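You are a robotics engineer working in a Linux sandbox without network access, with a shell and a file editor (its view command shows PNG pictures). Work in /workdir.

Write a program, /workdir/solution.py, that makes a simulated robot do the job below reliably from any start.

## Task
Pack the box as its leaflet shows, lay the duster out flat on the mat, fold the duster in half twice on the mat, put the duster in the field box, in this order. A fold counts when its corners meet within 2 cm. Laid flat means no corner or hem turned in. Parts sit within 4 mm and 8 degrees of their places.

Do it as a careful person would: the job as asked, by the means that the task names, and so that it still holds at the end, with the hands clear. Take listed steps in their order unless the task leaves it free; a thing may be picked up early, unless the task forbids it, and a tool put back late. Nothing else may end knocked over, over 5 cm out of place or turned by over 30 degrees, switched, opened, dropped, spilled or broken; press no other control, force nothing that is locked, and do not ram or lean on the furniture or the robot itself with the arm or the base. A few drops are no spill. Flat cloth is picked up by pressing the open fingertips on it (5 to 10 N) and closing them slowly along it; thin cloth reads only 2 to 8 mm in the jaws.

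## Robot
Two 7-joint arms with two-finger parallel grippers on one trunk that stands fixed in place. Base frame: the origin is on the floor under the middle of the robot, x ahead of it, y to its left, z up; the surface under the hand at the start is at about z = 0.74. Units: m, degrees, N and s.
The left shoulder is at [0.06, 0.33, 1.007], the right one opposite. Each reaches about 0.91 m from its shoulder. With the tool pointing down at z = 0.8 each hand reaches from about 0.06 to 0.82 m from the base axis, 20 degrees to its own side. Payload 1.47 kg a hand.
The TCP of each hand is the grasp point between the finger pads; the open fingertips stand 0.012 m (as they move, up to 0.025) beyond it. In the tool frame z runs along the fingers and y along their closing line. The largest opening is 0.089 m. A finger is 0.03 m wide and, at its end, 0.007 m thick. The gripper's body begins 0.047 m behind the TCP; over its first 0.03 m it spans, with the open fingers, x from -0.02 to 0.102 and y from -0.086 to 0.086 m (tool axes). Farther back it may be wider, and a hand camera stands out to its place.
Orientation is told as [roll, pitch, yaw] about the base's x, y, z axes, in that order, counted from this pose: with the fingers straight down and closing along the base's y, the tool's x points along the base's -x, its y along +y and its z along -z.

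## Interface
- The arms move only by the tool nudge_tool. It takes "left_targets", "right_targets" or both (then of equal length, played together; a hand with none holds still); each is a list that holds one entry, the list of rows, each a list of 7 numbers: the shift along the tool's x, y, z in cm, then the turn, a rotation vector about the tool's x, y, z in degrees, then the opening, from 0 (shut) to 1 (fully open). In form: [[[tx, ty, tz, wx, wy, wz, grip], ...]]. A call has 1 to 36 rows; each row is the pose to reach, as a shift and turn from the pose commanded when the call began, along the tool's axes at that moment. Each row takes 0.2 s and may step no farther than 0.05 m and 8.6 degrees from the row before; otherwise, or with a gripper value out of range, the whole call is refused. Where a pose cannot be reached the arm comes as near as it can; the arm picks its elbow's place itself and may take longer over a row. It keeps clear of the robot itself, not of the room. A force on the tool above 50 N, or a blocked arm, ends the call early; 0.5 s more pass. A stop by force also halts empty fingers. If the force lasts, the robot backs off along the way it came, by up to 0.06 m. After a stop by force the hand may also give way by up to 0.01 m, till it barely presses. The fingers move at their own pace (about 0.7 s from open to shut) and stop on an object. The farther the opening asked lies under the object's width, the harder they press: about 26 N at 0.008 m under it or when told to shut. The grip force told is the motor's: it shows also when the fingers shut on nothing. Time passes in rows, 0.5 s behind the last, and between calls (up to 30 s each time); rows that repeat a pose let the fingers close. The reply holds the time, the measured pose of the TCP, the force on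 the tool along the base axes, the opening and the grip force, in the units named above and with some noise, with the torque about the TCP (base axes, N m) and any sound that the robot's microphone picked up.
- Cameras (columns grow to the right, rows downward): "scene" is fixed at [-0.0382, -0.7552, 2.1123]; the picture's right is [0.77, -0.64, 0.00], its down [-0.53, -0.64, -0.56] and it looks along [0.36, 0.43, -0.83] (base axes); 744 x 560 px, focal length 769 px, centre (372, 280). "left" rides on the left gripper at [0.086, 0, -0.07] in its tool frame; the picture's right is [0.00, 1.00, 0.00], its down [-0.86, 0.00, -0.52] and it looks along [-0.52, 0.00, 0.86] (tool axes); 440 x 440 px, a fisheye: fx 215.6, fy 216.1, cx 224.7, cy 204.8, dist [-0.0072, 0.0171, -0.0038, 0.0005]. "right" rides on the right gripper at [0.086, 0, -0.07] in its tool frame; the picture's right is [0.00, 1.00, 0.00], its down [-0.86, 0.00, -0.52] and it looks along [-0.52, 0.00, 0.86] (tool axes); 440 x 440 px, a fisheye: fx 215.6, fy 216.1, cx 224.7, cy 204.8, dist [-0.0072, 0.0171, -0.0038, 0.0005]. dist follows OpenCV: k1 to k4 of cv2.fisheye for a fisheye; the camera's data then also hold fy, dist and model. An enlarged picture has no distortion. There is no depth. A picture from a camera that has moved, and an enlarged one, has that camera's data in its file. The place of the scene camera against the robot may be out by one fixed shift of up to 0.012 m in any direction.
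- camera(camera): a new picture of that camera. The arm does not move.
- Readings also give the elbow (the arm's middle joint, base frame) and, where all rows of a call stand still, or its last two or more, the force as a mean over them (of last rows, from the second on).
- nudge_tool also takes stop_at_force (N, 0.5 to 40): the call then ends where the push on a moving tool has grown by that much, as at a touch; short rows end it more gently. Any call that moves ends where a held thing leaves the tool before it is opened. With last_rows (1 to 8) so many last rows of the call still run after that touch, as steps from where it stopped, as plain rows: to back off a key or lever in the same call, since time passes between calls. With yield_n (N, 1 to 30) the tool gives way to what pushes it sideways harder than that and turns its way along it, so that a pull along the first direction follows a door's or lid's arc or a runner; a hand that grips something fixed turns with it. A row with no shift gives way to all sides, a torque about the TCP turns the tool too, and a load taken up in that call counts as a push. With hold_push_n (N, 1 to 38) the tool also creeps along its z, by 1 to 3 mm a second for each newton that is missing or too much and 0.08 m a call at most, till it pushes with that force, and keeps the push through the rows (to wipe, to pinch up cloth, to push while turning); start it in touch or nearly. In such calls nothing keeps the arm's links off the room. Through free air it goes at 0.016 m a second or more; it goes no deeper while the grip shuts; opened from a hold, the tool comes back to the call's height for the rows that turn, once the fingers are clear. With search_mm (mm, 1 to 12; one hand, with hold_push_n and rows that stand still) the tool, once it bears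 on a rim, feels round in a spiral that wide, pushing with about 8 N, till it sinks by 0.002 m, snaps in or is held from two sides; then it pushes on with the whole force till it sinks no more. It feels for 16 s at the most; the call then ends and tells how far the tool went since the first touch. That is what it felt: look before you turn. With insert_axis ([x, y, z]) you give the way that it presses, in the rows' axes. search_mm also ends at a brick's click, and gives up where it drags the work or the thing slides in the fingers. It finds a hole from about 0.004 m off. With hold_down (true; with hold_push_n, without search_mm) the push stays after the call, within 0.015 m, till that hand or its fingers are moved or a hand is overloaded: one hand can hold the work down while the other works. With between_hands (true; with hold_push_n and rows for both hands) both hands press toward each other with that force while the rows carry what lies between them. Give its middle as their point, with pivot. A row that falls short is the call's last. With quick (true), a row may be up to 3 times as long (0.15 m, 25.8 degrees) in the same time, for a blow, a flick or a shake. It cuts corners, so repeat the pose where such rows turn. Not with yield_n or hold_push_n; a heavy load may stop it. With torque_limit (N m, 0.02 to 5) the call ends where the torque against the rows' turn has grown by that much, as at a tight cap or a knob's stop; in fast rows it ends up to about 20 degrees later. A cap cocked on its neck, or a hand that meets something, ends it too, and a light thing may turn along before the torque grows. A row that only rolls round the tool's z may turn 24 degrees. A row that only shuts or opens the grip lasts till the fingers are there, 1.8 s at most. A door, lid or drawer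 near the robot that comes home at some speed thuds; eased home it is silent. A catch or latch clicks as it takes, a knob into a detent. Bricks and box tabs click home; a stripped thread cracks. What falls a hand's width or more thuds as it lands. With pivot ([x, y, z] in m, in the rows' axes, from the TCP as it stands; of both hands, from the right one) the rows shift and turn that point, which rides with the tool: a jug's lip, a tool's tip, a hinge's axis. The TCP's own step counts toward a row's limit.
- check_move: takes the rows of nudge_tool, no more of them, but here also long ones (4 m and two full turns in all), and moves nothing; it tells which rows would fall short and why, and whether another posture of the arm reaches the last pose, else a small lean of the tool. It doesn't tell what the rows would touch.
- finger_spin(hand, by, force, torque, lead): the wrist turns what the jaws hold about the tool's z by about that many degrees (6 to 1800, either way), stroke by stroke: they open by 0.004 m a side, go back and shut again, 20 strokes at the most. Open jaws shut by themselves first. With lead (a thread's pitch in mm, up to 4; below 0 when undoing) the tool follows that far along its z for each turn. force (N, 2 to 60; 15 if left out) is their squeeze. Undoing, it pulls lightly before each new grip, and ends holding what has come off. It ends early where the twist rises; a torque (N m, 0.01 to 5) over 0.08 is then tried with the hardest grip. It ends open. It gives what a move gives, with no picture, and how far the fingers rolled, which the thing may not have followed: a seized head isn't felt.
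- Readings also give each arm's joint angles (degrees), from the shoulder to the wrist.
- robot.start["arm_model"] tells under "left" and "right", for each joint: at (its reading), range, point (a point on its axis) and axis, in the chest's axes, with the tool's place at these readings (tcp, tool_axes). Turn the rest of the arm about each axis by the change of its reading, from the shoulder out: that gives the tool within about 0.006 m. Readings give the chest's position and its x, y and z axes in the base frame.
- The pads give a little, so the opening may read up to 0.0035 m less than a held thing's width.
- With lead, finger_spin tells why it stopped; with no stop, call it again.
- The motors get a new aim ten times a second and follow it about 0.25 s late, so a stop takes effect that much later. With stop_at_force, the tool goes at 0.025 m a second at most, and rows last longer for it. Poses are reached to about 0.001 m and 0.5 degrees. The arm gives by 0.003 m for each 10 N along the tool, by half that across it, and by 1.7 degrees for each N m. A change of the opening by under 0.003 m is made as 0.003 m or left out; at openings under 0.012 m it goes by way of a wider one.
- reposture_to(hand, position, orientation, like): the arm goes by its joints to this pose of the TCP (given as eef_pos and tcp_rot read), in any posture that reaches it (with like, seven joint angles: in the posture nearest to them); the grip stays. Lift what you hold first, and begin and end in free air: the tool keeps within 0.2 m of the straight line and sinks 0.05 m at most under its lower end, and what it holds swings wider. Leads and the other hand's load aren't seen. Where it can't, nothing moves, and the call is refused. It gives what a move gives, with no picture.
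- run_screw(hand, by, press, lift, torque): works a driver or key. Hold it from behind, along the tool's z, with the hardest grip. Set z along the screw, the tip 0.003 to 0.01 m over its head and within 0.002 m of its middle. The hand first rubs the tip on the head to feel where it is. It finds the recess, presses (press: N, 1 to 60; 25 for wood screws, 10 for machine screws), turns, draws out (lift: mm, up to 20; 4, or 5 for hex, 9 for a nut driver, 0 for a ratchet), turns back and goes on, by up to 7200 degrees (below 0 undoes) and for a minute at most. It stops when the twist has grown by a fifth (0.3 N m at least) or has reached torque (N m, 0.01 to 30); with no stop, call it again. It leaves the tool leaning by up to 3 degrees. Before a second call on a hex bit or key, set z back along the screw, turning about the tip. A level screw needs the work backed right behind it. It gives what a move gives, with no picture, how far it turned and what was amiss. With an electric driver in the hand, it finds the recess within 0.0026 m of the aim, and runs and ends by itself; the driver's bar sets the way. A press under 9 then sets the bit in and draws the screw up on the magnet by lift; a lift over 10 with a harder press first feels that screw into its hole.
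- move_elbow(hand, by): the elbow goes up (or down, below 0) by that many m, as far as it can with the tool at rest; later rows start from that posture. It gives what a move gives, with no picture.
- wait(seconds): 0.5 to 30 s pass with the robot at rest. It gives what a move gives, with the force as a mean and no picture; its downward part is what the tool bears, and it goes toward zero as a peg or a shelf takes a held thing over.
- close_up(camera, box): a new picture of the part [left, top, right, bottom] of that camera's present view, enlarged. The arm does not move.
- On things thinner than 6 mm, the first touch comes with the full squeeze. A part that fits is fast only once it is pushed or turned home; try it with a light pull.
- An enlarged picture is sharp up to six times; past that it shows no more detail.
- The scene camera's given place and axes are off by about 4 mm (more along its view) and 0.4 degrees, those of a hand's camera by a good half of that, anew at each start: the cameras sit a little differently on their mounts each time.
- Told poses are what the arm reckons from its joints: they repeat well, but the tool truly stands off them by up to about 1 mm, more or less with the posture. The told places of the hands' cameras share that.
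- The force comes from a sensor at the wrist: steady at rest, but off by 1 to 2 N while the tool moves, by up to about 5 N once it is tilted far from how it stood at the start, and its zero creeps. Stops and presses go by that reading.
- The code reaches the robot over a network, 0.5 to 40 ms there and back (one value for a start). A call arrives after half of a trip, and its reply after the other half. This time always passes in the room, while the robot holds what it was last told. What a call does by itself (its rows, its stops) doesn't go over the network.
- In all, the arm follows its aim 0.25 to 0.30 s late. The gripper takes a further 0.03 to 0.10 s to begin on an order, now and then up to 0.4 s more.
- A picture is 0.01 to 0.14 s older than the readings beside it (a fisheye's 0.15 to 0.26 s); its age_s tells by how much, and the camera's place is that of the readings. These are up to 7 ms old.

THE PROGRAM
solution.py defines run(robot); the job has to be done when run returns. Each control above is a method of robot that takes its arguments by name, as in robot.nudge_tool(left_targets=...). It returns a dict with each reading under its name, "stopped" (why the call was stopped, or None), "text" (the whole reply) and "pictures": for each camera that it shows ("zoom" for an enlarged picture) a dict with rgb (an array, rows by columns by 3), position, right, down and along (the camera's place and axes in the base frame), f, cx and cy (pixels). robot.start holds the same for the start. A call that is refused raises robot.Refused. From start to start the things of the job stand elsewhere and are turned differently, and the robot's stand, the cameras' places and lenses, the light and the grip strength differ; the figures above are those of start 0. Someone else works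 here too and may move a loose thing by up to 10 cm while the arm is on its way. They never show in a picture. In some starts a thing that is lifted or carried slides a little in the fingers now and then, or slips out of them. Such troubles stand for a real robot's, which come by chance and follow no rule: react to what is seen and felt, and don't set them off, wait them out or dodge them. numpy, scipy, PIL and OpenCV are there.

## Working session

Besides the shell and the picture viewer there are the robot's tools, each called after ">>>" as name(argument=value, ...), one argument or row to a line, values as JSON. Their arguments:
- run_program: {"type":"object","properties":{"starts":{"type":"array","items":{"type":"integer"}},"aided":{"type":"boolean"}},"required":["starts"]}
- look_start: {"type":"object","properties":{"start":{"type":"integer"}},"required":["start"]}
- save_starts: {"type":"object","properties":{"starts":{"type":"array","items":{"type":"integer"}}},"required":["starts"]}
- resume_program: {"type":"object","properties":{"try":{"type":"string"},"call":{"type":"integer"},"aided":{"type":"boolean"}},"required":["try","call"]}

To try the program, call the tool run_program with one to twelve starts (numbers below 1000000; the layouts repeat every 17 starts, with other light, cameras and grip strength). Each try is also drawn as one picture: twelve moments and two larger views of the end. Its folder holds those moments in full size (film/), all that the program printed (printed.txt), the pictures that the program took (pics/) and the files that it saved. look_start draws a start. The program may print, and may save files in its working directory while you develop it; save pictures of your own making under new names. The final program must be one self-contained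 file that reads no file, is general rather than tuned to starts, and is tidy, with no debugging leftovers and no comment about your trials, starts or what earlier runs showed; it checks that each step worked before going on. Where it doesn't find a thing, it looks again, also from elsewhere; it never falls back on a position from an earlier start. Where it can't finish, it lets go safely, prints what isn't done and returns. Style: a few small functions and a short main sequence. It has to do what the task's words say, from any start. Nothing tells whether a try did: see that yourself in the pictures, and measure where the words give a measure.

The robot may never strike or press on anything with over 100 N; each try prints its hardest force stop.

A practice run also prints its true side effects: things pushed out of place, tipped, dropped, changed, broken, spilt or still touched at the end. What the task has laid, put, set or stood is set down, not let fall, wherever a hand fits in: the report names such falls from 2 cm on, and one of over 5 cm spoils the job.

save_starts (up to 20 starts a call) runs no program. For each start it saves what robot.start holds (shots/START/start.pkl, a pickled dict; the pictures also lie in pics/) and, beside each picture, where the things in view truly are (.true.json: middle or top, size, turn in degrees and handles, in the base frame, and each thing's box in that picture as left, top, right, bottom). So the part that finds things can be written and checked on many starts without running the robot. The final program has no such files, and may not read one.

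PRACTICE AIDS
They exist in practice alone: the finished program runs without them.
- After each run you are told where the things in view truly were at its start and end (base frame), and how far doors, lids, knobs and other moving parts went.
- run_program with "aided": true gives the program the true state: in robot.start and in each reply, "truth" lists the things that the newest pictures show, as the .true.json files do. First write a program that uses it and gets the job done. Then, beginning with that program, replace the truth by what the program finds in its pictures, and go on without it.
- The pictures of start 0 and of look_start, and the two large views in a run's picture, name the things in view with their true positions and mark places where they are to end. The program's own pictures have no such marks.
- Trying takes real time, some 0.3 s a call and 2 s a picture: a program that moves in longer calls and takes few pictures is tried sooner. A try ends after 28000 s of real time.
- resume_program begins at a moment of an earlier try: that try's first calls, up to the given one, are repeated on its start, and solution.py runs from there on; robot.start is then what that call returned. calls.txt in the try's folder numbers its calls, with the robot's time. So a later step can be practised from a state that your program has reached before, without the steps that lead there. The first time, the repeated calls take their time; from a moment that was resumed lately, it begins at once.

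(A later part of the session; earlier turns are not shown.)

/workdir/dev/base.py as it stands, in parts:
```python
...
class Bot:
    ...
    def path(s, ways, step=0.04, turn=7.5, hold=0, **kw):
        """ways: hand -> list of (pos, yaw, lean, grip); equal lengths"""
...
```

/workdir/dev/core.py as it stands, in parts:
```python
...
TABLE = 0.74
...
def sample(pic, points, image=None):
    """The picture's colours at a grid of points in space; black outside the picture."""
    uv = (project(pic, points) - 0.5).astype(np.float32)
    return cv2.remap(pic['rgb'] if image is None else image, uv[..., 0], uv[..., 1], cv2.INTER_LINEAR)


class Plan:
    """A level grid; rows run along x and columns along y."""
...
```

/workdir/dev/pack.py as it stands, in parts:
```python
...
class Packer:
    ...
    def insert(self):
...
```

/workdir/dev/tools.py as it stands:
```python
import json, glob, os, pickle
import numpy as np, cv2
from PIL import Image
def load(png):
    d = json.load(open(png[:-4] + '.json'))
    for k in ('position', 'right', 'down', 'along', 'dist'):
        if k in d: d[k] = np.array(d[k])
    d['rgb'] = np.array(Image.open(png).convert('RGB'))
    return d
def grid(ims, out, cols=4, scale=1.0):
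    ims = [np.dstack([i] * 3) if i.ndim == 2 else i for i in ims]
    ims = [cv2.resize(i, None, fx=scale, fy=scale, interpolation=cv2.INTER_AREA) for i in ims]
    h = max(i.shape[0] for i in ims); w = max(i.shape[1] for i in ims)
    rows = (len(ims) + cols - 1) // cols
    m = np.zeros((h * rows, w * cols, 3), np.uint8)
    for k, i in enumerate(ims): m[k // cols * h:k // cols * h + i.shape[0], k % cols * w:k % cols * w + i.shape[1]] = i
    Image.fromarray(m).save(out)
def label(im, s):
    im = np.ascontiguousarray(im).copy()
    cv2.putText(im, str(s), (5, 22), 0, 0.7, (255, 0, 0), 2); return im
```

```bash
cd /workdir && cat dev/core.py dev/see.py
```

```text
import itertools

import numpy as np
import cv2
from scipy import ndimage, optimize
from scipy.spatial.transform import Rotation as Rot

TABLE = 0.74
HANDS = ('left', 'right')
SIDE = {'left': 1, 'right': -1}
OTHER = {'left': 'right', 'right': 'left'}
SHOULDER = {'left': np.array([0.06, 0.33, 1.007]), 'right': np.array([0.06, -0.33, 1.007])}
FULL_OPEN = 0.0887
TOOL_DOWN = np.diag([-1.0, 1.0, -1.0])
LOW = TABLE + 0.024                 # height of the TCP with the shut fingertips on the table
UP = np.array([0, 0, 1, 0, 0, 0, 0.0])


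class Trouble(Exception):
    """A step could not be done."""


def note(*words):
    pass


def unit(deg):
    return np.array([np.cos(np.radians(deg)), np.sin(np.radians(deg))])


def bearing(v):
    return float(np.degrees(np.arctan2(v[1], v[0])))


def wrap(deg, period=360):
    return (deg + period / 2) % period - period / 2


def dist(a, b):
    return float(np.linalg.norm(np.asarray(a) - np.asarray(b)))


def square(centre, half, z=TABLE):
    return [[centre[0] + a * half[0], centre[1] + b * half[1], z] for a in (-1, 0, 1) for b in (-1, 0, 1)]


def retreat(opening):
    """How far the fingertips draw back as they open."""
    return 0.013 * opening ** 3


def orient(yaw, lean=(0, 0)):
    """Tool axes for a yaw and a lean (degrees, the level direction in which the fingers point)."""
    tilt = Rot.from_rotvec([lean[1], -lean[0], 0], degrees=True)
    return (tilt * Rot.from_euler('z', yaw, degrees=True)).as_matrix() @ TOOL_DOWN


def angles(axes):
    """The yaw and the lean of these tool axes."""
    z = axes[:, 2]
    lean = unit(bearing(z)) * np.degrees(np.arccos(np.clip(-z[2], -1, 1)))
    return -bearing((orient(0, lean).T @ axes)[:, 0]), lean


def azimuth(hand, p):
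    return bearing(np.asarray(p[:2]) - SHOULDER[hand][:2])


def wrist_span(hand, p, lean=(0, 0)):
    """Distance from the shoulder to the wrist; the arm is straight at 0.649 m."""
    z = orient(0, lean)[:, 2]
    w = np.asarray(p) - 0.247 * z - SHOULDER[hand]
    return np.hypot(w @ z, np.linalg.norm(w - (w @ z) * z) - 0.076)


def pose(p, yaw, lean=(0, 0), grip=0.0):
    return np.array([*p, yaw, *lean, grip], float)


def reaching(hand, p, yaw, grip=0.0):
    """A pose that leans as much as the arm needs: outward when far away, inward when high and close to the shoulder."""
    out = unit(azimuth(hand, p))
    far = next((a for a in range(0, 80, 2) if wrist_span(hand, p, out * a) < 0.63), 80)
    close = np.clip(200 * (0.38 - dist(p[:2], SHOULDER[hand][:2])), 0, 25) * np.clip((p[2] - 0.8) / 0.15, 0, 1)
    return pose(p, yaw, out * (far or -close), grip)


def wrist_turn(hand, p, yaw):
    """How far the last joint stands from its middle; it ends at about 170 degrees."""
    return abs(yaw - azimuth(hand, p) - 180)


def hull(q):
    """Level corners of the gripper's body and camera at a pose."""
    shape = np.array([[-0.025, 0.088], [0.03, 0.088], [0.105, 0.03], [0.105, -0.03], [0.03, -0.088], [-0.025, -0.088]])
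    return q[:2] + shape @ [-unit(q[3]), unit(q[3] + 90)]


class Arms:
    """Moves the hands through poses [x, y, z, yaw, lean x, lean y, grip]; yaw counts whole turns of the wrist."""

    def __init__(self, robot):
        self.robot = robot
        self.state = robot.start
        self.grip = {h: min(1.0, self.width(h) / FULL_OPEN) for h in HANDS}

    def pos(self, hand):
        return np.array(self.state[hand + '_eef_pos'], float)

    def axes(self, hand):
        return Rot.from_euler('xyz', self.state[hand + '_tcp_rot'], degrees=True).as_matrix() @ TOOL_DOWN

    def force(self, hand):
        return np.array(self.state[hand + '_force'], float)

    def width(self, hand):
        return self.state[hand + '_gripper_width']

    def now(self, hand):
        yaw, lean = angles(self.axes(hand))
        guess = azimuth(hand, self.pos(hand)) + 180 + SIDE[hand] * self.state[hand + '_joint angles'][6]
        return pose(self.pos(hand), guess + wrap(yaw - guess), lean, self.grip[hand])

    def but(self, hand, p=None, yaw=None, lean=None, grip=None):
        """The present pose with some of its parts changed."""
        q = self.now(hand)
        for part, value in ((slice(0, 3), p), (3, yaw), (slice(4, 6), lean), (6, grip)):
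            if value is not None:
                q[part] = value
        return q

    def call(self, control, **arguments):
        try:
            return getattr(self.robot, control)(**arguments)
        except self.robot.Refused as refusal:
            raise Trouble(f'the robot refused a call ({refusal})') from refusal

    def send(self, rows, **options):
        for hand, poses in rows.items():
            p, axes = self.pos(hand), self.axes(hand)
            options[hand + '_targets'] = [[
                np.r_[axes.T @ (q[:3] - p) * 100,
                      Rot.from_matrix(axes.T @ orient(q[3], q[4:6])).as_rotvec(degrees=True),
                      np.clip(q[6], 0, 1)].tolist() for q in poses]]
            self.grip[hand] = poses[-1][6]
        self.state = self.call('nudge_tool', **options)
        note('sent', self.state, len(poses))

    def lift_elbow(self, hand):
        """Brings the elbow back up if it has swung aside, as it does bit by bit."""
        side = np.cross(self.pos(hand) - 0.247 * self.axes(hand)[:, 2] - SHOULDER[hand], UP[:3])
        if abs((self.state[hand + '_elbow'] - SHOULDER[hand]) @ side) > 0.11 * np.linalg.norm(side):
            self.state = self.call('move_elbow', hand=hand, by=0.4)
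            note('ELBOW', hand, self.state[hand + '_elbow'], self.state['time_s'])

    def move(self, ways, step=0.045, turn=8.0, **options):
        """Plays lists of waypoints, one list a hand, together. Tells whether all hands arrived."""
        if options.get('quick'):
            step, turn = 2 * step, 2.5 * turn
        for hand in ways:
            if self.pos(hand)[2] > TABLE + 0.15:
                self.lift_elbow(hand)
        rows = {h: [self.now(h)] for h in ways}
        for k in range(max(len(w) for w in ways.values())):
            legs = {h: (rows[h][-1], w[min(k, len(w) - 1)]) for h, w in ways.items()}
            n = max(max(dist(a[:3], b[:3]) / step, np.linalg.norm(a[3:6] - b[3:6]) / turn * 1.05, 1) for a, b in legs.values())
            n = int(np.ceil(n))
            for h, (a, b) in legs.items():
                rows[h] += [a + (b - a) * i / n for i in range(1, n + 1)]
        rows = {h: r[1:] for h, r in rows.items()}
        while True:
            n = min(next((i for i, q in enumerate(r[:36]) if np.linalg.norm(q[3:6] - self.now(h)[3:6]) > 165), 36)
                    for h, r in rows.items())
            part = {h: r[:n] for h, r in rows.items()}
            rows = {h: r[n:] for h, r in rows.items()}
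            self.send(part, **options)
            if self.state['stopped'] or any(dist(self.pos(h), r[-1][:3]) > 0.012 for h, r in part.items()):
                note('short', {h: (self.now(h), r[-1]) for h, r in part.items()})
                return False
            if not any(rows.values()):
                return True

    def aim_camera(self, poses):
        """Goes quickly to these poses and rests there, since a picture is older than the readings."""
        return self.move({h: [q] * 3 for h, q in poses.items()}, quick=True)

    def picture(self, camera):
        reply = self.call('camera', camera=camera)
        note('picture', reply)
        return reply['pictures'][camera]

    def zoom(self, camera, points):
        """An enlarged picture that just holds these points."""
        cam = lens(self, camera)
        uv = project(cam, np.asarray(points, float))
        size = np.array(cam['rgb'].shape[1::-1])
        lo, hi = np.clip(uv.min(0), 0, size - 20), np.clip(uv.max(0), 20, size)
        reply = self.call('close_up', camera=camera, box=[int(v) for v in (*lo, *np.maximum(hi, lo + 19))])
        note('picture', reply)
        return reply['pictures']['zoom']


def lens(arms, camera):
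    """The camera's data at the present pose, good enough to aim an enlargement."""
    cam = dict(arms.robot.start['pictures'][camera])
    if camera != 'scene':
        axes = arms.axes(camera)
        cam.update(position=arms.pos(camera) + axes @ [0.086, 0, -0.07], right=axes[:, 1],
                   down=axes @ [-0.855, 0, -0.518], along=axes @ [-0.518, 0, 0.855])
    return cam


def project(pic, points):
    d = np.asarray(points, float) - pic['position']
    x, y, z = d @ pic['right'], d @ pic['down'], d @ pic['along']
    if pic.get('model') == 'fisheye':
        r = np.hypot(x, y) + 1e-12
        t = np.arctan2(r, z)
        scale = t * np.polyval([*pic['dist'][::-1], 1], t * t) / r
    else:
        scale = 1 / np.maximum(z, 1e-3)
    return np.stack([pic['cx'] + pic['f'] * scale * x, pic['cy'] + pic.get('fy', pic['f']) * scale * y], -1)


def sample(pic, points, image=None):
    """The picture's colours at a grid of points in space; black outside the picture."""
    uv = (project(pic, points) - 0.5).astype(np.float32)
    return cv2.remap(pic['rgb'] if image is None else image, uv[..., 0], uv[..., 1], cv2.INTER_LINEAR)


class Plan:
    """A level grid; rows run along x and columns along y."""

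    def __init__(self, centre, half, z=TABLE, res=0.001):
        self.res, self.origin = res, np.asarray(centre[:2]) - half
        n = np.round(2 * np.broadcast_to(half, 2) / res).astype(int)
        x, y = np.meshgrid(*(self.origin[i] + res * np.arange(n[i]) for i in (0, 1)), indexing='ij')
        self.points = np.dstack([x, y, np.full_like(x, z)])

    def xy(self, pixels):
        """Base coordinates of (column, row) pixels."""
        return self.origin + self.res * np.asarray(pixels, float)[..., ::-1]


# ---------------------------------------------------------------- seeing the duster

DUSTER = np.array([0.410, 0.311])


def yellowness(rgb):
    r, g, b = cv2.split(cv2.GaussianBlur(rgb.astype(np.float32), (0, 0), 0.8))
    return np.where(g > 0.6 * r, (np.minimum(r, g) - b) / (r + g + b + 15), 0).astype(np.float32)


def largest(mask):
    labels, n = ndimage.label(mask)
    return ndimage.binary_fill_holes(labels == 1 + np.argmax(np.bincount(labels.ravel())[1:])) if n else mask


class Rect:
    """A level rectangle: its middle, the bearing of its first side, and its two side lengths."""

    def __init__(self, x, y, angle, length, width):
        self.centre, self.angle, self.size = np.array([x, y]), angle, np.array([length, width])
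        self.axes = np.array([unit(angle), unit(angle + 90)])

    def at(self, a, b):
        """The point at these shares (-1 to 1) of the half sides."""
        return self.centre + (np.array([a, b]) * self.size / 2) @ self.axes

    def outside(self, points):
        """How far the points lie outside the rim; negative inside."""
        return (abs((points - self.centre) @ self.axes.T) - self.size / 2).max(-1)

    def corners(self):
        return np.array([self.at(a, b) for a, b in ((1, 1), (-1, 1), (-1, -1), (1, -1))])


class Outline:
    """The outline of the yellow cloth in a picture, laid on a level plan."""

    def __init__(self, pic, plan, allowed=True):
        self.image = sample(pic, plan.points)
        self.plan = plan
        rough = largest(ndimage.binary_opening((sample(pic, plan.points, yellowness(pic['rgb'])) > 0.13) & allowed, iterations=2))
        if rough.sum() * plan.res ** 2 < 0.003:
            raise Trouble('the duster is not in sight')
        tint = self.image.astype(np.float32) @ np.float32([0.5, 0.5, -1])
        core = ndimage.binary_erosion(rough, iterations=7)
        level = cv2.GaussianBlur(tint * core, (0, 0), 10) / (cv2.GaussianBlur(np.float32(core), (0, 0), 10) + 1e-6)
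        self.mask = largest(core | rough & (tint > 0.5 * level))
        self.area = self.mask.sum() * plan.res ** 2
        self.centre = plan.xy(np.argwhere(self.mask).mean(0)[::-1])
        raw = max(cv2.findContours(self.mask.astype(np.uint8), cv2.RETR_EXTERNAL, cv2.CHAIN_APPROX_NONE)[0], key=len)
        raw = ndimage.gaussian_filter1d(plan.xy(raw[:, 0]), 1.5, axis=0, mode='wrap')
        arc = np.r_[0, np.cumsum(np.linalg.norm(np.diff(raw, axis=0), axis=1))]
        self.rim = np.stack([np.interp(np.arange(0, arc[-1], 0.001), arc, raw[:, i]) for i in (0, 1)], 1)
        if cv2.contourArea(np.float32(self.rim), oriented=True) < 0:
            self.rim = self.rim[::-1]

    def index(self, p):
        return np.argmin(np.linalg.norm(self.rim - p, axis=1))

    def nearest(self, p):
        return self.rim[self.index(p)]

    def stretch(self, p, q):
        """The rim from p counterclockwise to q."""
        i, j = self.index(p), self.index(q)
        return np.roll(self.rim, -i, 0)[:(j - i) % len(self.rim) + 1]

    def tips(self, span=30, widest=135):
        """Convex bends of the outline as (point, inward bearing, angle), sharpest first."""
        ahead, behind = (np.roll(self.rim, -k, 0) - self.rim for k in (span, -span))
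        first = np.degrees(np.arctan2(ahead[:, 1], ahead[:, 0]))
        angle = (np.degrees(np.arctan2(behind[:, 1], behind[:, 0])) - first) % 360
        peaks = np.flatnonzero((angle == ndimage.minimum_filter1d(angle, span + 1, mode='wrap')) & (angle < widest))
        return [(self.rim[i], first[i] + angle[i] / 2, angle[i]) for i in sorted(peaks, key=lambda i: angle[i])]

    def sides(self):
        """Pairs of tips that may end a side of the cloth, as (flaw, first tip, second tip, full length), counterclockwise."""
        for (p, _, a), (q, _, b) in itertools.permutations(self.tips(widest=150), 2):
            bow = (self.stretch(p, q) - p) @ unit(bearing(q - p) - 90)
            if 0.24 < dist(p, q) < 0.44 and bow.max() < 0.06:
                length = DUSTER[int(dist(p, q) < 0.335)]
                yield abs(dist(p, q) - length) + 0.5 * bow.max() - 0.3 * bow.min() + 0.0006 * (abs(a - 92) + abs(b - 92)), p, q, length

    def seam(self, tip, other):
        """How clearly the edge from a tip to the notch before another tip goes on across the cloth, as an upper layer's does."""
        between = min(self.stretch(tip, other), self.stretch(other, tip), key=len)
        notch = between[np.argmax(abs((between - tip) @ unit(bearing(other - tip) + 90)))]
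        light = cv2.GaussianBlur(np.log(self.image[..., 0] + 10.0), (0, 0), 1)
        s, t = (v[..., None] for v in np.meshgrid(np.arange(0.012, 0.07, 0.001), np.arange(-0.008, 0.008, 0.001)))
        cells = [(notch + s * unit(way) + t * unit(way + 90) - self.plan.origin) / self.plan.res for way in bearing(notch - tip) + np.arange(-15, 16, 3)]
        profiles = np.median(ndimage.map_coordinates(light, np.moveaxis(cells, -1, 0), order=1), axis=2)
        return abs(profiles[:, 3:] - profiles[:, :-3]).max()

    def fit(self, size, free=False):
        """The rectangle of this size (if free: of about this size) that the most of the outline follows."""
        rim, trials = self.rim[::4], []
        for angle in range(0, 180, 2):
            axes = np.array([unit(angle), unit(angle + 90)])
            lo, hi = np.percentile(rim @ axes.T, [4, 96], axis=0) + [size / 2, -size / 2]
            trials += [[*(np.array([a, b]) @ axes), angle, *size] for a in (lo[0], hi[0]) for b in (lo[1], hi[1])]
        start = min(trials, key=lambda t: abs(np.clip(Rect(*t).outside(rim), -0.015, 0.04)).mean())
        n = 5 if free else 3
        best = optimize.least_squares(lambda v: Rect(*v, *start[n:]).outside(rim), start[:n], loss='cauchy',
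                                      f_scale=0.003, x_scale=[1, 1, 200, 1, 1][:n]).x
        return Rect(*best, *start[n:])

    def corner_gaps(self, rect):
        return np.array([dist(c, self.nearest(c)) for c in rect.corners()])

    def bias(self, rect):
        """How much longer the first diagonal is than the second; the two limp corners of the cloth draw in."""
        a, b, c, d = (self.rim[np.argmax(self.rim @ unit(rect.angle + turn))] for turn in (45, 135, 225, 315))
        return dist(a, c) - dist(b, d)
```

```bash
cd /workdir && python3 dev/rel.py 088 2>&1 | cut -c1-220; for s in 39 40 44 47; do echo == $s; grep -E '^(REPORT|HOLD|hang|THIRD|TROUBLE|PACKED|MEASURE|stretched)' runs/088_start$s/log.txt | cut -c1-150; done
```

```text
088_start35
    widths {'left': 0.0088}
    widths {'right': 0.0016}
    widths {'right': 0.0023}
    widths {'left': 0.0016}
    widths {'left': 0.0104}
    widths {'right': 0.0023}
    widths {'left': 0.0029, 'right': 0.002}
    widths {'left': 0.0029, 'right': 0.002}
    widths {'left': 0.0032, 'right': 0.0023}
    strip  BO-BI [-7, -4, 11] TO-TI [-6, -3, 3] [2, 3, 0, 1]
    widths {'left': 0.004, 'right': 0.0023}
    lifted       BO [-32, -9, 33]    TI [2, -2, 21]      TO [10, -10, 38]    BIz 24 xy 42 3d 42
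    hang2        BO [-28, 8, 28]     TI [3, -2, 25]      TO [15, 15, 26]     BIz 28 xy 44 3d 44
    widths {'left': 0.004, 'right': 0.002}
    down         BO [-4, 0, 1]       TI [2, -3, 9]       TO [10, 22, 11]     BIz  7 xy 26 3d 28
    fold         BO [-3, 0, 1]       TI [3, -4, 9]       TO [11, 21, 11]     BIz  7 xy 26 3d 27
    fold         BO [-4, 0, 1]       TI [3, -3, 8]       TO [11, 17, 12]     BIz  6 xy 23 3d 25
    widths {'right': 0.0072}
    widths 0.004
    stowed       BO [-4, -5, 7]      TI [3, 0, 18]       TO [1, 30, 20]      BIz 15 xy 35 3d 38
088_start36
    TROUBLE the hand was stopped on its way [('cell c', [0.378, -0.056, 0.778], 0)]
    TROUBLE the hand was stopped on its way [('cell c', [0.363, -0.233, 0.77], 90)]
    TROUBLE the hand was stopped on its way [('cell c', [0.361, -0.003, 0.764], 90)]
    widths {'left': 0.0082}
    widths {'right': 0.0048}
    widths {'left': 0.0017}
    widths {'right': 0.0024}
    widths {'left': 0.0027, 'right': 0.0024}
    strip  BO-BI [-8, -3, 2] TO-TI [-6, -5, -3] [2, 3, 0, 1]
    widths {'left': 0.002, 'right': 0.0041}
    lifted       BO [-29, -3, 25]    TI [5, -8, 26]      TO [8, -12, 42]     BIz 27 xy 38 3d 42
    hang2        BO [-29, 0, 29]     TI [2, -10, 31]     TO [11, -5, 41]     BIz 30 xy 40 3d 42
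    widths {'left': 0.002, 'right': 0.0027}
    down         BO [-11, -2, 1]     TI [-1, -8, 12]     TO [-6, -1, 11]     BIz  3 xy 12 3d 16
    fold         BO [-13, -2, 1]     TI [-3, -8, 12]     TO [-8, -1, 11]     BIz  3 xy 13 3d 16
    fold         BO [-12, -2, 1]     TI [-2, -9, 11]     TO [-8, -15, 9]     BIz  2 xy 17 3d 18
    widths {'right': 0.0075}
    widths 0.0027
    stowed       BO [-15, -11, 7]    TI [0, -1, 20]      TO [-8, -7, 16]     BIz 11 xy 19 3d 22
088_start39
    widths {'left': 0.0084}
    widths {'right': 0.0024}
    widths {'left': 0.0076}
    widths {'right': 0.0032}
    widths {'left': 0.004}
    widths {'right': 0.0043}
    widths {'right': 0.0024}
    widths {'left': 0.0019, 'right': 0.0032}
    widths {'left': 0.0032, 'right': 0.0019}
    TROUBLE the duster slipped
    widths {'right': 0.004}
    widths {'left': 0.0029}
    widths {'right': 0.0004}
    widths {'right': 0.0}
    widths {'right': 0.004}
    TROUBLE a hand was stopped on its way
    widths {'left': 0.0108}
    widths {'right': 0.0008}
    widths {'right': 0.004}
    widths {'left': 0.0043}
    widths {'right': 0.0032}
    TROUBLE the duster does not lie flat
088_start40
    widths {'left': 0.0092}
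    widths {'right': 0.0044}
    widths {'left': 0.0032}
    widths {'right': 0.0064}
    widths {'right': 0.0032}
    widths {'left': 0.002, 'right': 0.0027}
    widths {'left': 0.0032, 'right': 0.0016}
    widths {'right': 0.0016}
    widths {'right': 0.002}
    widths {'left': 0.0024, 'right': 0.0032}
    widths {'left': 0.0027, 'right': 0.0027}
    TROUBLE a hand was stopped on its way
    widths {'right': 0.0048}
    widths {'left': 0.0027}
    widths {'right': 0.008}
    widths {'left': 0.0044}
    widths {'right': 0.0032}
    widths {'left': 0.008}
    widths {'right': 0.0024}
    TROUBLE the duster does not lie flat
088_start41
    widths {'left': 0.0034}
    widths {'right': 0.0046}
    widths {'left': 0.0019}
    widths {'right': 0.0027}
    widths {'left': 0.0034, 'right': 0.0019}
    widths {'left': 0.0027, 'right': 0.0027}
    strip  BO-BI [-12, -1, 11] TO-TI [-11, -2, 2] [2, 3, 0, 1]
    widths {'left': 0.0053, 'right': 0.0023}
    lifted       BO [-35, -12, 32]   TI [3, -10, 23]     TO [-1, -18, 50]    BIz 26 xy 38 3d 39
    hang2        BO [-29, -5, 30]    TI [2, -13, 27]     TO [16, -16, 54]    BIz 28 xy 46 3d 52
    widths {'left': 0.0042, 'right': 0.0023}
    down         BO [-7, -4, 1]      TI [4, -8, 8]       TO [-10, -7, 9]     BIz  5 xy 14 3d 14
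    fold         BO [-7, -4, 1]      TI [3, -8, 8]       TO [-11, -7, 9]     BIz  5 xy 14 3d 14
    fold         BO [-7, -5, 1]      TI [4, -9, 8]       TO [-10, -15, 8]    BIz  5 xy 18 3d 18
    widths {'right': 0.0068}
    widths 0.0034
    stowed       BO [-9, -9, 7]      TI [8, 7, 12]       TO [-8, 14, 14]     BIz 16 xy 23 3d 24
088_start42
    widths {'left': 0.0061}
    widths {'right': 0.0008}
    widths {'right': 0.0023}
    widths {'left': 0.0017}
    widths {'right': 0.0032}
    widths {'right': 0.0027}
    widths {'left': 0.0027, 'right': 0.0027}
    strip  BO-BI [-6, -4, 4] TO-TI [-4, -2, 1] [2, 3, 0, 1]
    widths {'left': 0.004, 'right': 0.0036}
    lifted       BO [-13, -3, 25]    TI [10, -6, 24]     TO [4, -34, 72]     BIz 23 xy 35 3d 60
    hang2        BO [-16, 0, 27]     TI [6, -4, 26]      TO [11, -7, 48]     BIz 27 xy 28 3d 35
    widths {'left': 0.004, 'right': 0.004}
    down         BO [-5, -4, 2]      TI [2, -9, 9]       TO [-11, -12, 8]    BIz  1 xy 16 3d 18
    fold         BO [-5, -4, 2]      TI [3, -9, 9]       TO [-9, -13, 8]     BIz  1 xy 16 3d 17
    fold         BO [-5, -5, 2]      TI [2, -10, 9]      TO [-10, -15, 8]    BIz  1 xy 18 3d 19
    widths {'right': 0.0067}
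    widths 0.004
    stowed       BO [-8, -9, 8]      TI [1, -2, 16]      TO [-5, 0, 16]      BIz  7 xy 12 3d 14
088_start43
    widths {'right': 0.0043}
    widths {'left': 0.0}
    widths {'left': 0.006}
    widths {'right': 0.0031}
    widths {'right': 0.0029}
    widths {'left': 0.0036, 'right': 0.0024}
    widths {'left': 0.0031, 'right': 0.0029}
    strip  BO-BI [-5, 3, 0] TO-TI [-8, 0, 10] [2, 3, 0, 1]
    widths {'left': 0.0041, 'right': 0.0043}
    lifted       BO [-8, -5, 25]     TI [-1, 2, 19]      TO [16, -15, 42]    BIz 20 xy 26 3d 33
    hang2        BO [-8, -4, 28]     TI [1, 2, 22]       TO [17, -13, 44]    BIz 24 xy 27 3d 31
    widths {'left': 0.0041, 'right': 0.0043}
    down         BO [-8, -6, 3]      TI [5, -6, 6]       TO [-12, -12, 15]   BIz  2 xy 18 3d 21
    fold         BO [-10, -7, 3]     TI [5, -7, 5]       TO [-12, -13, 15]   BIz  2 xy 18 3d 22
    fold         BO [-9, -6, 2]      TI [4, -7, 5]       TO [-10, -17, 14]   BIz  1 xy 20 3d 24
    widths {'right': 0.0067}
    widths 0.0043
    stowed       BO [-8, -6, 10]     TI [2, 2, 17]       TO [-6, 3, 23]      BIz 13 xy 13 3d 16
088_start44
    TROUBLE the hand was stopped on its way [('flight', [0.477, -0.274, 0.801], 0), ('flight', [0.628, -
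    widths {'left': 0.0027}
    widths {'right': 0.004}
    widths {'left': 0.0027}
    widths {'right': 0.004}
    widths {'left': 0.0035}
    widths {'right': 0.0032}
    widths {'left': 0.0065}
    widths {'right': 0.0047}
    widths {'left': 0.0032}
    widths {'right': 0.0035}
    widths {'left': 0.0112}
    widths {'right': 0.004}
    widths {'right': 0.002}
    TROUBLE the duster does not lie flat
088_start47
    widths {'left': 0.0045}
    widths {'right': 0.0024}
    widths {'left': 0.0015}
    widths {'left': 0.0024}
    widths {'right': 0.0015}
    widths {'right': 0.0021}
    widths {'right': 0.0027}
    widths {'left': 0.0021, 'right': 0.0024}
    widths {'left': 0.0024, 'right': 0.0063}
    widths {'left': 0.0039, 'right': 0.0033}
    TROUBLE the place is out of reach
    widths {'left': 0.0021, 'right': 0.0021}
    widths {'left': 0.0015, 'right': 0.0021}
    widths {'left': 0.0024}
    TROUBLE the duster does not lie flat
088_start49
    widths {'left': 0.0083}
    widths {'right': 0.0026}
    widths {'left': 0.0109}
    widths {'right': 0.0064}
    widths {'left': 0.0048}
    widths {'right': 0.0026}
    widths {'left': 0.0019, 'right': 0.0019}
    widths {'left': 0.0029, 'right': 0.0019}
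    widths {'left': 0.0026, 'right': 0.0029}
    strip  BO-BI [-3, -5, 3] TO-TI [-6, 1, 17] [0, 1, 2, 3]
    widths {'left': 0.0019, 'right': 0.0032}
    lifted       BO [-4, 2, 28]      TI [21, -8, 18]     TO [40, 3, 26]      BIz 29 xy 44 3d 44
    hang2        BO [-1, 9, 28]      TI [19, -10, 23]    TO [43, 9, 26]      BIz 33 xy 44 3d 44
    widths {'left': 0.0019, 'right': 0.0029}
    down         BO [-3, 9, 1]       TI [11, -4, 1]      TO [9, 15, 20]      BIz  1 xy 19 3d 27
    fold         BO [-3, 9, 1]       TI [11, -4, 1]      TO [10, 14, 20]     BIz  1 xy 19 3d 26
    fold         BO [-4, 9, 1]       TI [14, -10, 1]     TO [6, -12, 19]     BIz  1 xy 26 3d 29
    widths {'right': 0.0077}
    widths 0.007
    stowed       BO [-8, -2, 7]      TI [4, 0, 8]        TO [-4, 4, 29]      BIz  7 xy 12 3d 23
088_start50
    TROUBLE the hand was stopped on its way [('flight', [0.554, -0.421, 0.796], 3), ('flight', [0.62, -0
    widths {'left': 0.0103}
    widths {'right': 0.0024}
    widths {'left': 0.0029}
    widths {'right': 0.0024}
    widths {'right': 0.0029}
    widths {'left': 0.002, 'right': 0.0029}
    widths {'left': 0.0033, 'right': 0.0029}
    strip  BO-BI [3, -1, 12] TO-TI [-4, 1, 2] [0, 1, 2, 3]
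    widths {'left': 0.0035, 'right': 0.004}
    lifted       BO [-18, -2, 35]    TI [1, -5, 22]      TO [15, -4, 35]     BIz 24 xy 33 3d 33
    hang2        BO [-25, 6, 30]     TI [-1, -8, 24]     TO [14, 7, 30]      BIz 25 xy 39 3d 39
    widths {'left': 0.002, 'right': 0.002}
    down         BO [-18, -2, 1]     TI [0, -12, 3]      TO [-3, 5, 6]       BIz  1 xy 21 3d 21
    fold         BO [-19, -3, 1]     TI [-1, -12, 3]     TO [-3, 6, 6]       BIz  1 xy 20 3d 20
    fold         BO [-20, -1, 1]     TI [-1, -11, 2]     TO [-7, -13, 10]    BIz  1 xy 21 3d 21
    widths {'right': 0.0033}
    widths 0.0033
    stowed       BO [-8, 2, 7]       TI [1, -4, 13]      TO [-17, -7, 16]    BIz  9 xy 18 3d 20
== 39
PACKED 147.2
REPORT None 149 s share 0.189 off 126 bias 2 gaps [306, 217, 171, 0] true [325, 298, 189, 11] 0.17 0.827
hang 0.29800000000000026
hang 0.40800000000000036
hang 0.4440000000000004
hang 0.4240000000000004
hang 0.4340000000000004
stretched 0.374 0.345
THIRD 0.397 []
stretched 0.362 0.415
REPORT unfurled 309 s share 0.623 off 141 bias -40 gaps [40, 1, 169, 19] true [38, -2, 264, 13] 0.6 0.769
HOLD 0.025 ({'left': 68.63912071500889, 'right': 68.63912071500889}, 0.38, 1)
REPORT redrawn 341 s share 0.958 off 26 bias 33 gaps [7, 33, 11, 5] true [5, 36, 4, 3] 0.92 0.765
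REPORT ironed 362 s share 1.021 off 8 bias 15 gaps [1, 12, 7, 3] true [-1, 16, -2, -1] 0.98 0.754
HOLD 0.019 ({'left': -4.158565580111144, 'right': -4.158565580111144}, 0.38, -1)
TROUBLE the duster slipped
REPORT failed 395 s share 0.524 off 155 bias 131 gaps [1, 12, 257, 91] true [2, 15, 384, 145] 0.52 0.79
hang 0.4260000000000004
hang 0.48800000000000043
TROUBLE a hand was stopped on its way
REPORT failed 479 s share 0.245 off 128 bias 13 gaps [299, 326, 1, 6] true [319, 320, 67, 13] 0.25 0.791
hang 0.22
hang 0.5280000000000005
stretched 0.468 0.47
THIRD 0.347 [np.float64(0.05), np.float64(0.01)]
stretched 0.328 0.358
REPORT unfurled 588 s share 0.943 off 27 bias 23 gaps [15, 10, 3, 30] true [21, 5, -1, 29] 0.91 0.765
TROUBLE the duster does not lie flat
== 40
PACKED 116.4
REPORT None 118 s share 0.183 off 121 bias 6 gaps [149, 301, 19, 218] true [159, 302, 33, 248] 0.18 0.808
hang 0.3560000000000003
hang 0.4260000000000004
hang 0.49000000000000044
stretched 0.43 0.396
THIRD 0.374 []
stretched 0.348 0.353
REPORT unfurled 239 s share 0.836 off 70 bias -1 gaps [93, 23, 32, 2] true [102, 18, 63, -6] 0.82 0.774
HOLD 0.032 ({'left': 85.46635248643341, 'right': 85.46635248643341}, 0.38, 1)
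REPORT redrawn 272 s share 0.989 off 10 bias 14 gaps [10, 14, 6, 4] true [1, 8, -5, -5] 0.97 0.758
REPORT ironed 285 s share 0.999 off 12 bias 26 gaps [2, 15, 8, 2] true [0, 10, -2, -3] 0.97 0.757
HOLD 0.015 ({'left': 0.696973201642777, 'right': 0.696973201642777}, 0.38, -1)
REPORT redrawn 326 s share 0.989 off 20 bias 38 gaps [0, 10, 29, 1] true [-2, 8, 20, 4] 0.97 0.752
REPORT ironed 347 s share 1.005 off 18 bias 25 gaps [1, 4, 25, 1] true [-2, 1, 15, -1] 0.99 0.749
HOLD 0.016 ({'left': -85.38651205490407, 'right': 94.61348794509593}, 0.38, -1)
REPORT redrawn 378 s share 1.013 off 12 bias -15 gaps [18, 2, 7, 6] true [10, -5, -3, 2] 1.0 0.75
REPORT ironed 401 s share 1.014 off 6 bias 1 gaps [5, 2, 9, 5] true [-4, -2, -3, 0] 0.99 0.749
MEASURE [0.438 0.02 ] [0.412 0.313] 1.2 stray 0.0058
TROUBLE a hand was stopped on its way
REPORT None 432 s share 0.35 off 111 bias 6 gaps [200, 7, 210, 2] true [233, 58, 243, 50] 0.35 0.764
hang 0.40400000000000036
hang 0.4300000000000004
hang 0.4360000000000004
hang 0.40400000000000036
hang 0.5120000000000005
stretched 0.452 0.428
THIRD 0.238 [np.float64(0.052), np.float64(0.039)]
stretched 0.21 0.231
REPORT unfurled 600 s share 0.628 off 87 bias 9 gaps [107, 23, 101, 42] true [163, 38, 100, 31] 0.63 0.773
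TROUBLE the duster does not lie flat
== 44
TROUBLE the hand was stopped on its way [('flight', [0.477, -0.274, 0.801], 0), ('flight', [0.628, -0.479, 0.757], 90)]
PACKED 271.4
REPORT None 273 s share 0.194 off 120 bias -23 gaps [338, 274, 113, 4] true [344, 331, 123, 77] 0.2 0.8
hang 0.4200000000000004
hang 0.4460000000000004
hang 0.4380000000000004
hang 0.4400000000000004
stretched 0.38 0.355
THIRD 0.393 []
stretched 0.361 0.4
REPORT unfurled 406 s share 0.584 off 154 bias -9 gaps [65, 2, 178, 32] true [79, -3, 243, 38] 0.57 0.771
hang 0.22
hang 0.40000000000000036
hang 0.4240000000000004
hang 0.40000000000000036
hang 0.41200000000000037
stretched 0.352 0.391
THIRD 0.406 []
stretched 0.376 0.392
REPORT unfurled 572 s share 0.643 off 126 bias -7 gaps [97, 17, 158, 19] true [135, 9, 266, 10] 0.62 0.783
TROUBLE the duster does not lie flat
== 47
PACKED 120.2
REPORT None 122 s share 0.195 off 155 bias -74 gaps [222, 252, 2, 203] true [233, 245, 21, 244] 0.2 0.8
hang 0.3300000000000003
hang 0.4280000000000004
hang 0.4700000000000004
stretched 0.41 0.458
THIRD 0.354 [np.float64(0.019), np.float64(0.014)]
stretched 0.331 0.328
REPORT unfurled 265 s share 0.867 off 55 bias 32 gaps [59, 3, 37, 2] true [73, -3, 41, 3] 0.84 0.766
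HOLD 0.012 ({'left': 93.1898447913949, 'right': 93.1898447913949}, 0.38, 1)
REPORT redrawn 300 s share 1.022 off 12 bias 15 gaps [1, 14, 9, 10] true [-4, 14, 2, -1] 0.99 0.755
REPORT ironed 321 s share 1.007 off 11 bias 1 gaps [12, 10, 8, 11] true [9, 8, 2, 2] 0.97 0.753
HOLD 0.032 ({'left': -1.555127577685596, 'right': -1.555127577685596}, 0.38, -1)
REPORT redrawn 348 s share 1.022 off 14 bias 26 gaps [6, 16, 16, 5] true [2, 10, 17, -2] 0.98 0.753
REPORT ironed 371 s share 1.02 off 14 bias 29 gaps [2, 19, 14, 4] true [-2, 10, 6, -2] 0.99 0.752
HOLD 0.041 ({'left': -85.13377304226495, 'right': 94.86622695773505}, 0.38, -1)
REPORT redrawn 402 s share 1.018 off 10 bias -20 gaps [14, 0, 8, 12] true [12, 0, 1, 13] 0.99 0.759
REPORT ironed 428 s share 1.023 off 6 bias 2 gaps [5, 2, 8, 2] true [1, -1, 1, 9] 1.0 0.761
MEASURE [ 0.404 -0.018] [0.414 0.314] 0.9 stray 0.0062
TROUBLE the place is out of reach
REPORT misplaced 440 s share 1.023 off 7 bias 2 gaps [5, 2, 8, 1] true [1, 0, 1, 9] 1.0 0.761
HOLD 0.009 ({'left': -1.221736014111741, 'right': -1.221736014111741}, 0.38, 1)
REPORT redrawn 467 s share 1.013 off 10 bias -8 gaps [14, 6, 5, 4] true [13, 3, -1, 5] 0.99 0.759
REPORT ironed 481 s share 1.027 off 6 bias -6 gaps [4, 2, 6, 5] true [2, 1, 1, 6] 1.0 0.759
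HOLD 0.007 ({'left': -89.0348420717516, 'right': 90.9651579282484}, 0.38, -1)
REPORT redrawn 520 s share 0.943 off 36 bias 62 gaps [3, 13, 51, 2] true [-1, 4, 49, -2] 0.92 0.755
REPORT ironed 540 s share 1.016 off 17 bias 28 gaps [1, 5, 24, 1] true [-3, -1, 13, 0] 0.99 0.753
TROUBLE the duster does not lie flat
```

```bash
cd /workdir && ls runs/088_start35 | tr '\n' ' '; cat dev/sheet.py; cat dev/rel.py
```

```text
calls.txt data.pkl dbg01_None.png dbg02_heap.png dbg03_trail.png dbg04_trail.png dbg05_trail.png dbg06_trail.png dbg07_W.png dbg08_unfurled.png dbg09_hold.png dbg10_redrawn.png dbg11_ironed.png dbg12_hold.png dbg13_redrawn.png dbg14_ironed.png dbg15_measure.png dbg16_measure.png dbg17_measure.png dbg18_measure.png dbg19_box.png film film.png log.txt pics printed.txt solution.py import sys,glob,re
sys.path.insert(0,'/workdir/dev')
from tools import *
# usage: sheet.py out run starts(comma) pattern(regex) scale cols
out,run,starts,pat,scale=sys.argv[1:6]
rows=[]
for s in starts.split(','):
    fs=[f for f in sorted(glob.glob(f'/workdir/runs/{run}_start{s}/dbg*.png')) if re.search(pat,f.split('/')[-1])]
    rows.append([label(np.array(Image.open(f).convert('RGB')),f"{s} {f.split('/')[-1][3:-4]}") for f in fs])
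if len(sys.argv)>6:
    ims=[i for r in rows for i in r]; cols=int(sys.argv[6])
else:
    cols=max(len(r) for r in rows); ims=[i for r in rows for i in r+[np.zeros((8,8,3),np.uint8)]*(cols-len(r))]
grid(ims,out,cols,float(scale))
import sys,glob,ast,numpy as np
# corners relative to BI, named by where they lay in the strip
for run in sys.argv[1:]:
  for d in sorted(glob.glob(f'/workdir/runs/{run}_start*'),key=lambda d:int(d.split('start')[-1])):
    print(d.split('/')[-1]); order=None
    for l in open(d+'/log.txt'):
        if l.startswith(('widths','TROUBLE')): print('   ',l.strip()[:100])
        if not l.startswith('TRACE'): continue
        name=l.split()[1]; C=np.array(ast.literal_eval(l[l.index('[['):l.index(' hands')]))
        if name=='flat':
            top=set(np.argsort(C[:,1])[:2]); continue
        if name in('pinch1','hang1','pinch2'): continue
        if name=='strip':
            if 'top' not in dir() or order is None and not any(k.startswith('TRACE flat') for k in open(d+'/log.txt')):
                top={'1':{0,3},'7':{1,2}}[d.split('start')[-1]]
            key=lambda up,plus:[i for i in range(4) if (i in top)==up and (C[i,0]>0)==plus][0]
            order=[key(True,False),key(False,False),key(False,True),key(True,True)]
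            S=C[order]; print('    strip  BO-BI',(S[0]-S[1]).tolist(),'TO-TI',(S[3]-S[2]).tolist(),order); continue
        if order is None: continue
        S=C[order]; R=S-[*S[1,:2],0]
        D=np.linalg.norm(S[:,None]-S,axis=2).max(); Dxy=np.linalg.norm(S[:,None,:2]-S[:,:2],axis=2).max()
        print(f'    {name:12s} BO {str(R[0].tolist()):16s} TI {str(R[2].tolist()):16s} TO {str(R[3].tolist()):16s} BIz {S[1,2]:2d} xy {Dxy:.0f} 3d {D:.0f}')
```

```bash
cd /workdir && cat > dev/pk.py <<'EOF'
import sys,pickle,glob
sys.path.insert(0,'/workdir/dev')
exec(open('/workdir/dev/core.py').read()); exec(open('/workdir/dev/see.py').read())
from tools import *
run=sys.argv[1]; ims=[]
for s in sys.argv[2].split(','):
    K=[k for k in pickle.load(open(f'/workdir/runs/{run}_start{s}/data.pkl','rb')) if k['name']=='measure']
    for k in K[-4:]:
        T=[t for t in k['things'] if t['name']=='duster'][0]
        C=np.array(T['own_corners']); c=np.array(T['centre'][:2])
        plan=Plan(c,(0.125,0.125),TABLE+0.008,0.0005)
        im=sample(k['pic'],plan.points).astype(np.float32)
        m=im[...,0][im[...,0]>im[...,2]*1.5]; lo,hi=np.percentile(m,[1,99.9]); g=np.clip((im[...,0]-lo*0.9)/(hi-lo*0.9),0,1)*255
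        im=np.ascontiguousarray(np.dstack([g]*3).astype(np.uint8))
        for p in C[np.argsort(C[:,2])]:
            o=np.array(k['pic']['position']); q=o+(p-o)*(TABLE+0.008-o[2])/(p[2]-o[2])
            cv2.circle(im,tuple(int(v) for v in ((q[:2]-plan.origin)/plan.res)[::-1]),3,(255,0,0) if p[2]==C[:,2].max() else (0,0,255),-1)
        ims.append(label(np.ascontiguousarray(im[::-1,::-1]),f'{s} {k["time"]:.0f}'))
grid(ims,'/workdir/tmp/m.png',4,float(sys.argv[3]))
EOF
python3 dev/pk.py 088 35,49,50,41 0.8
```

```text
(no output)
```

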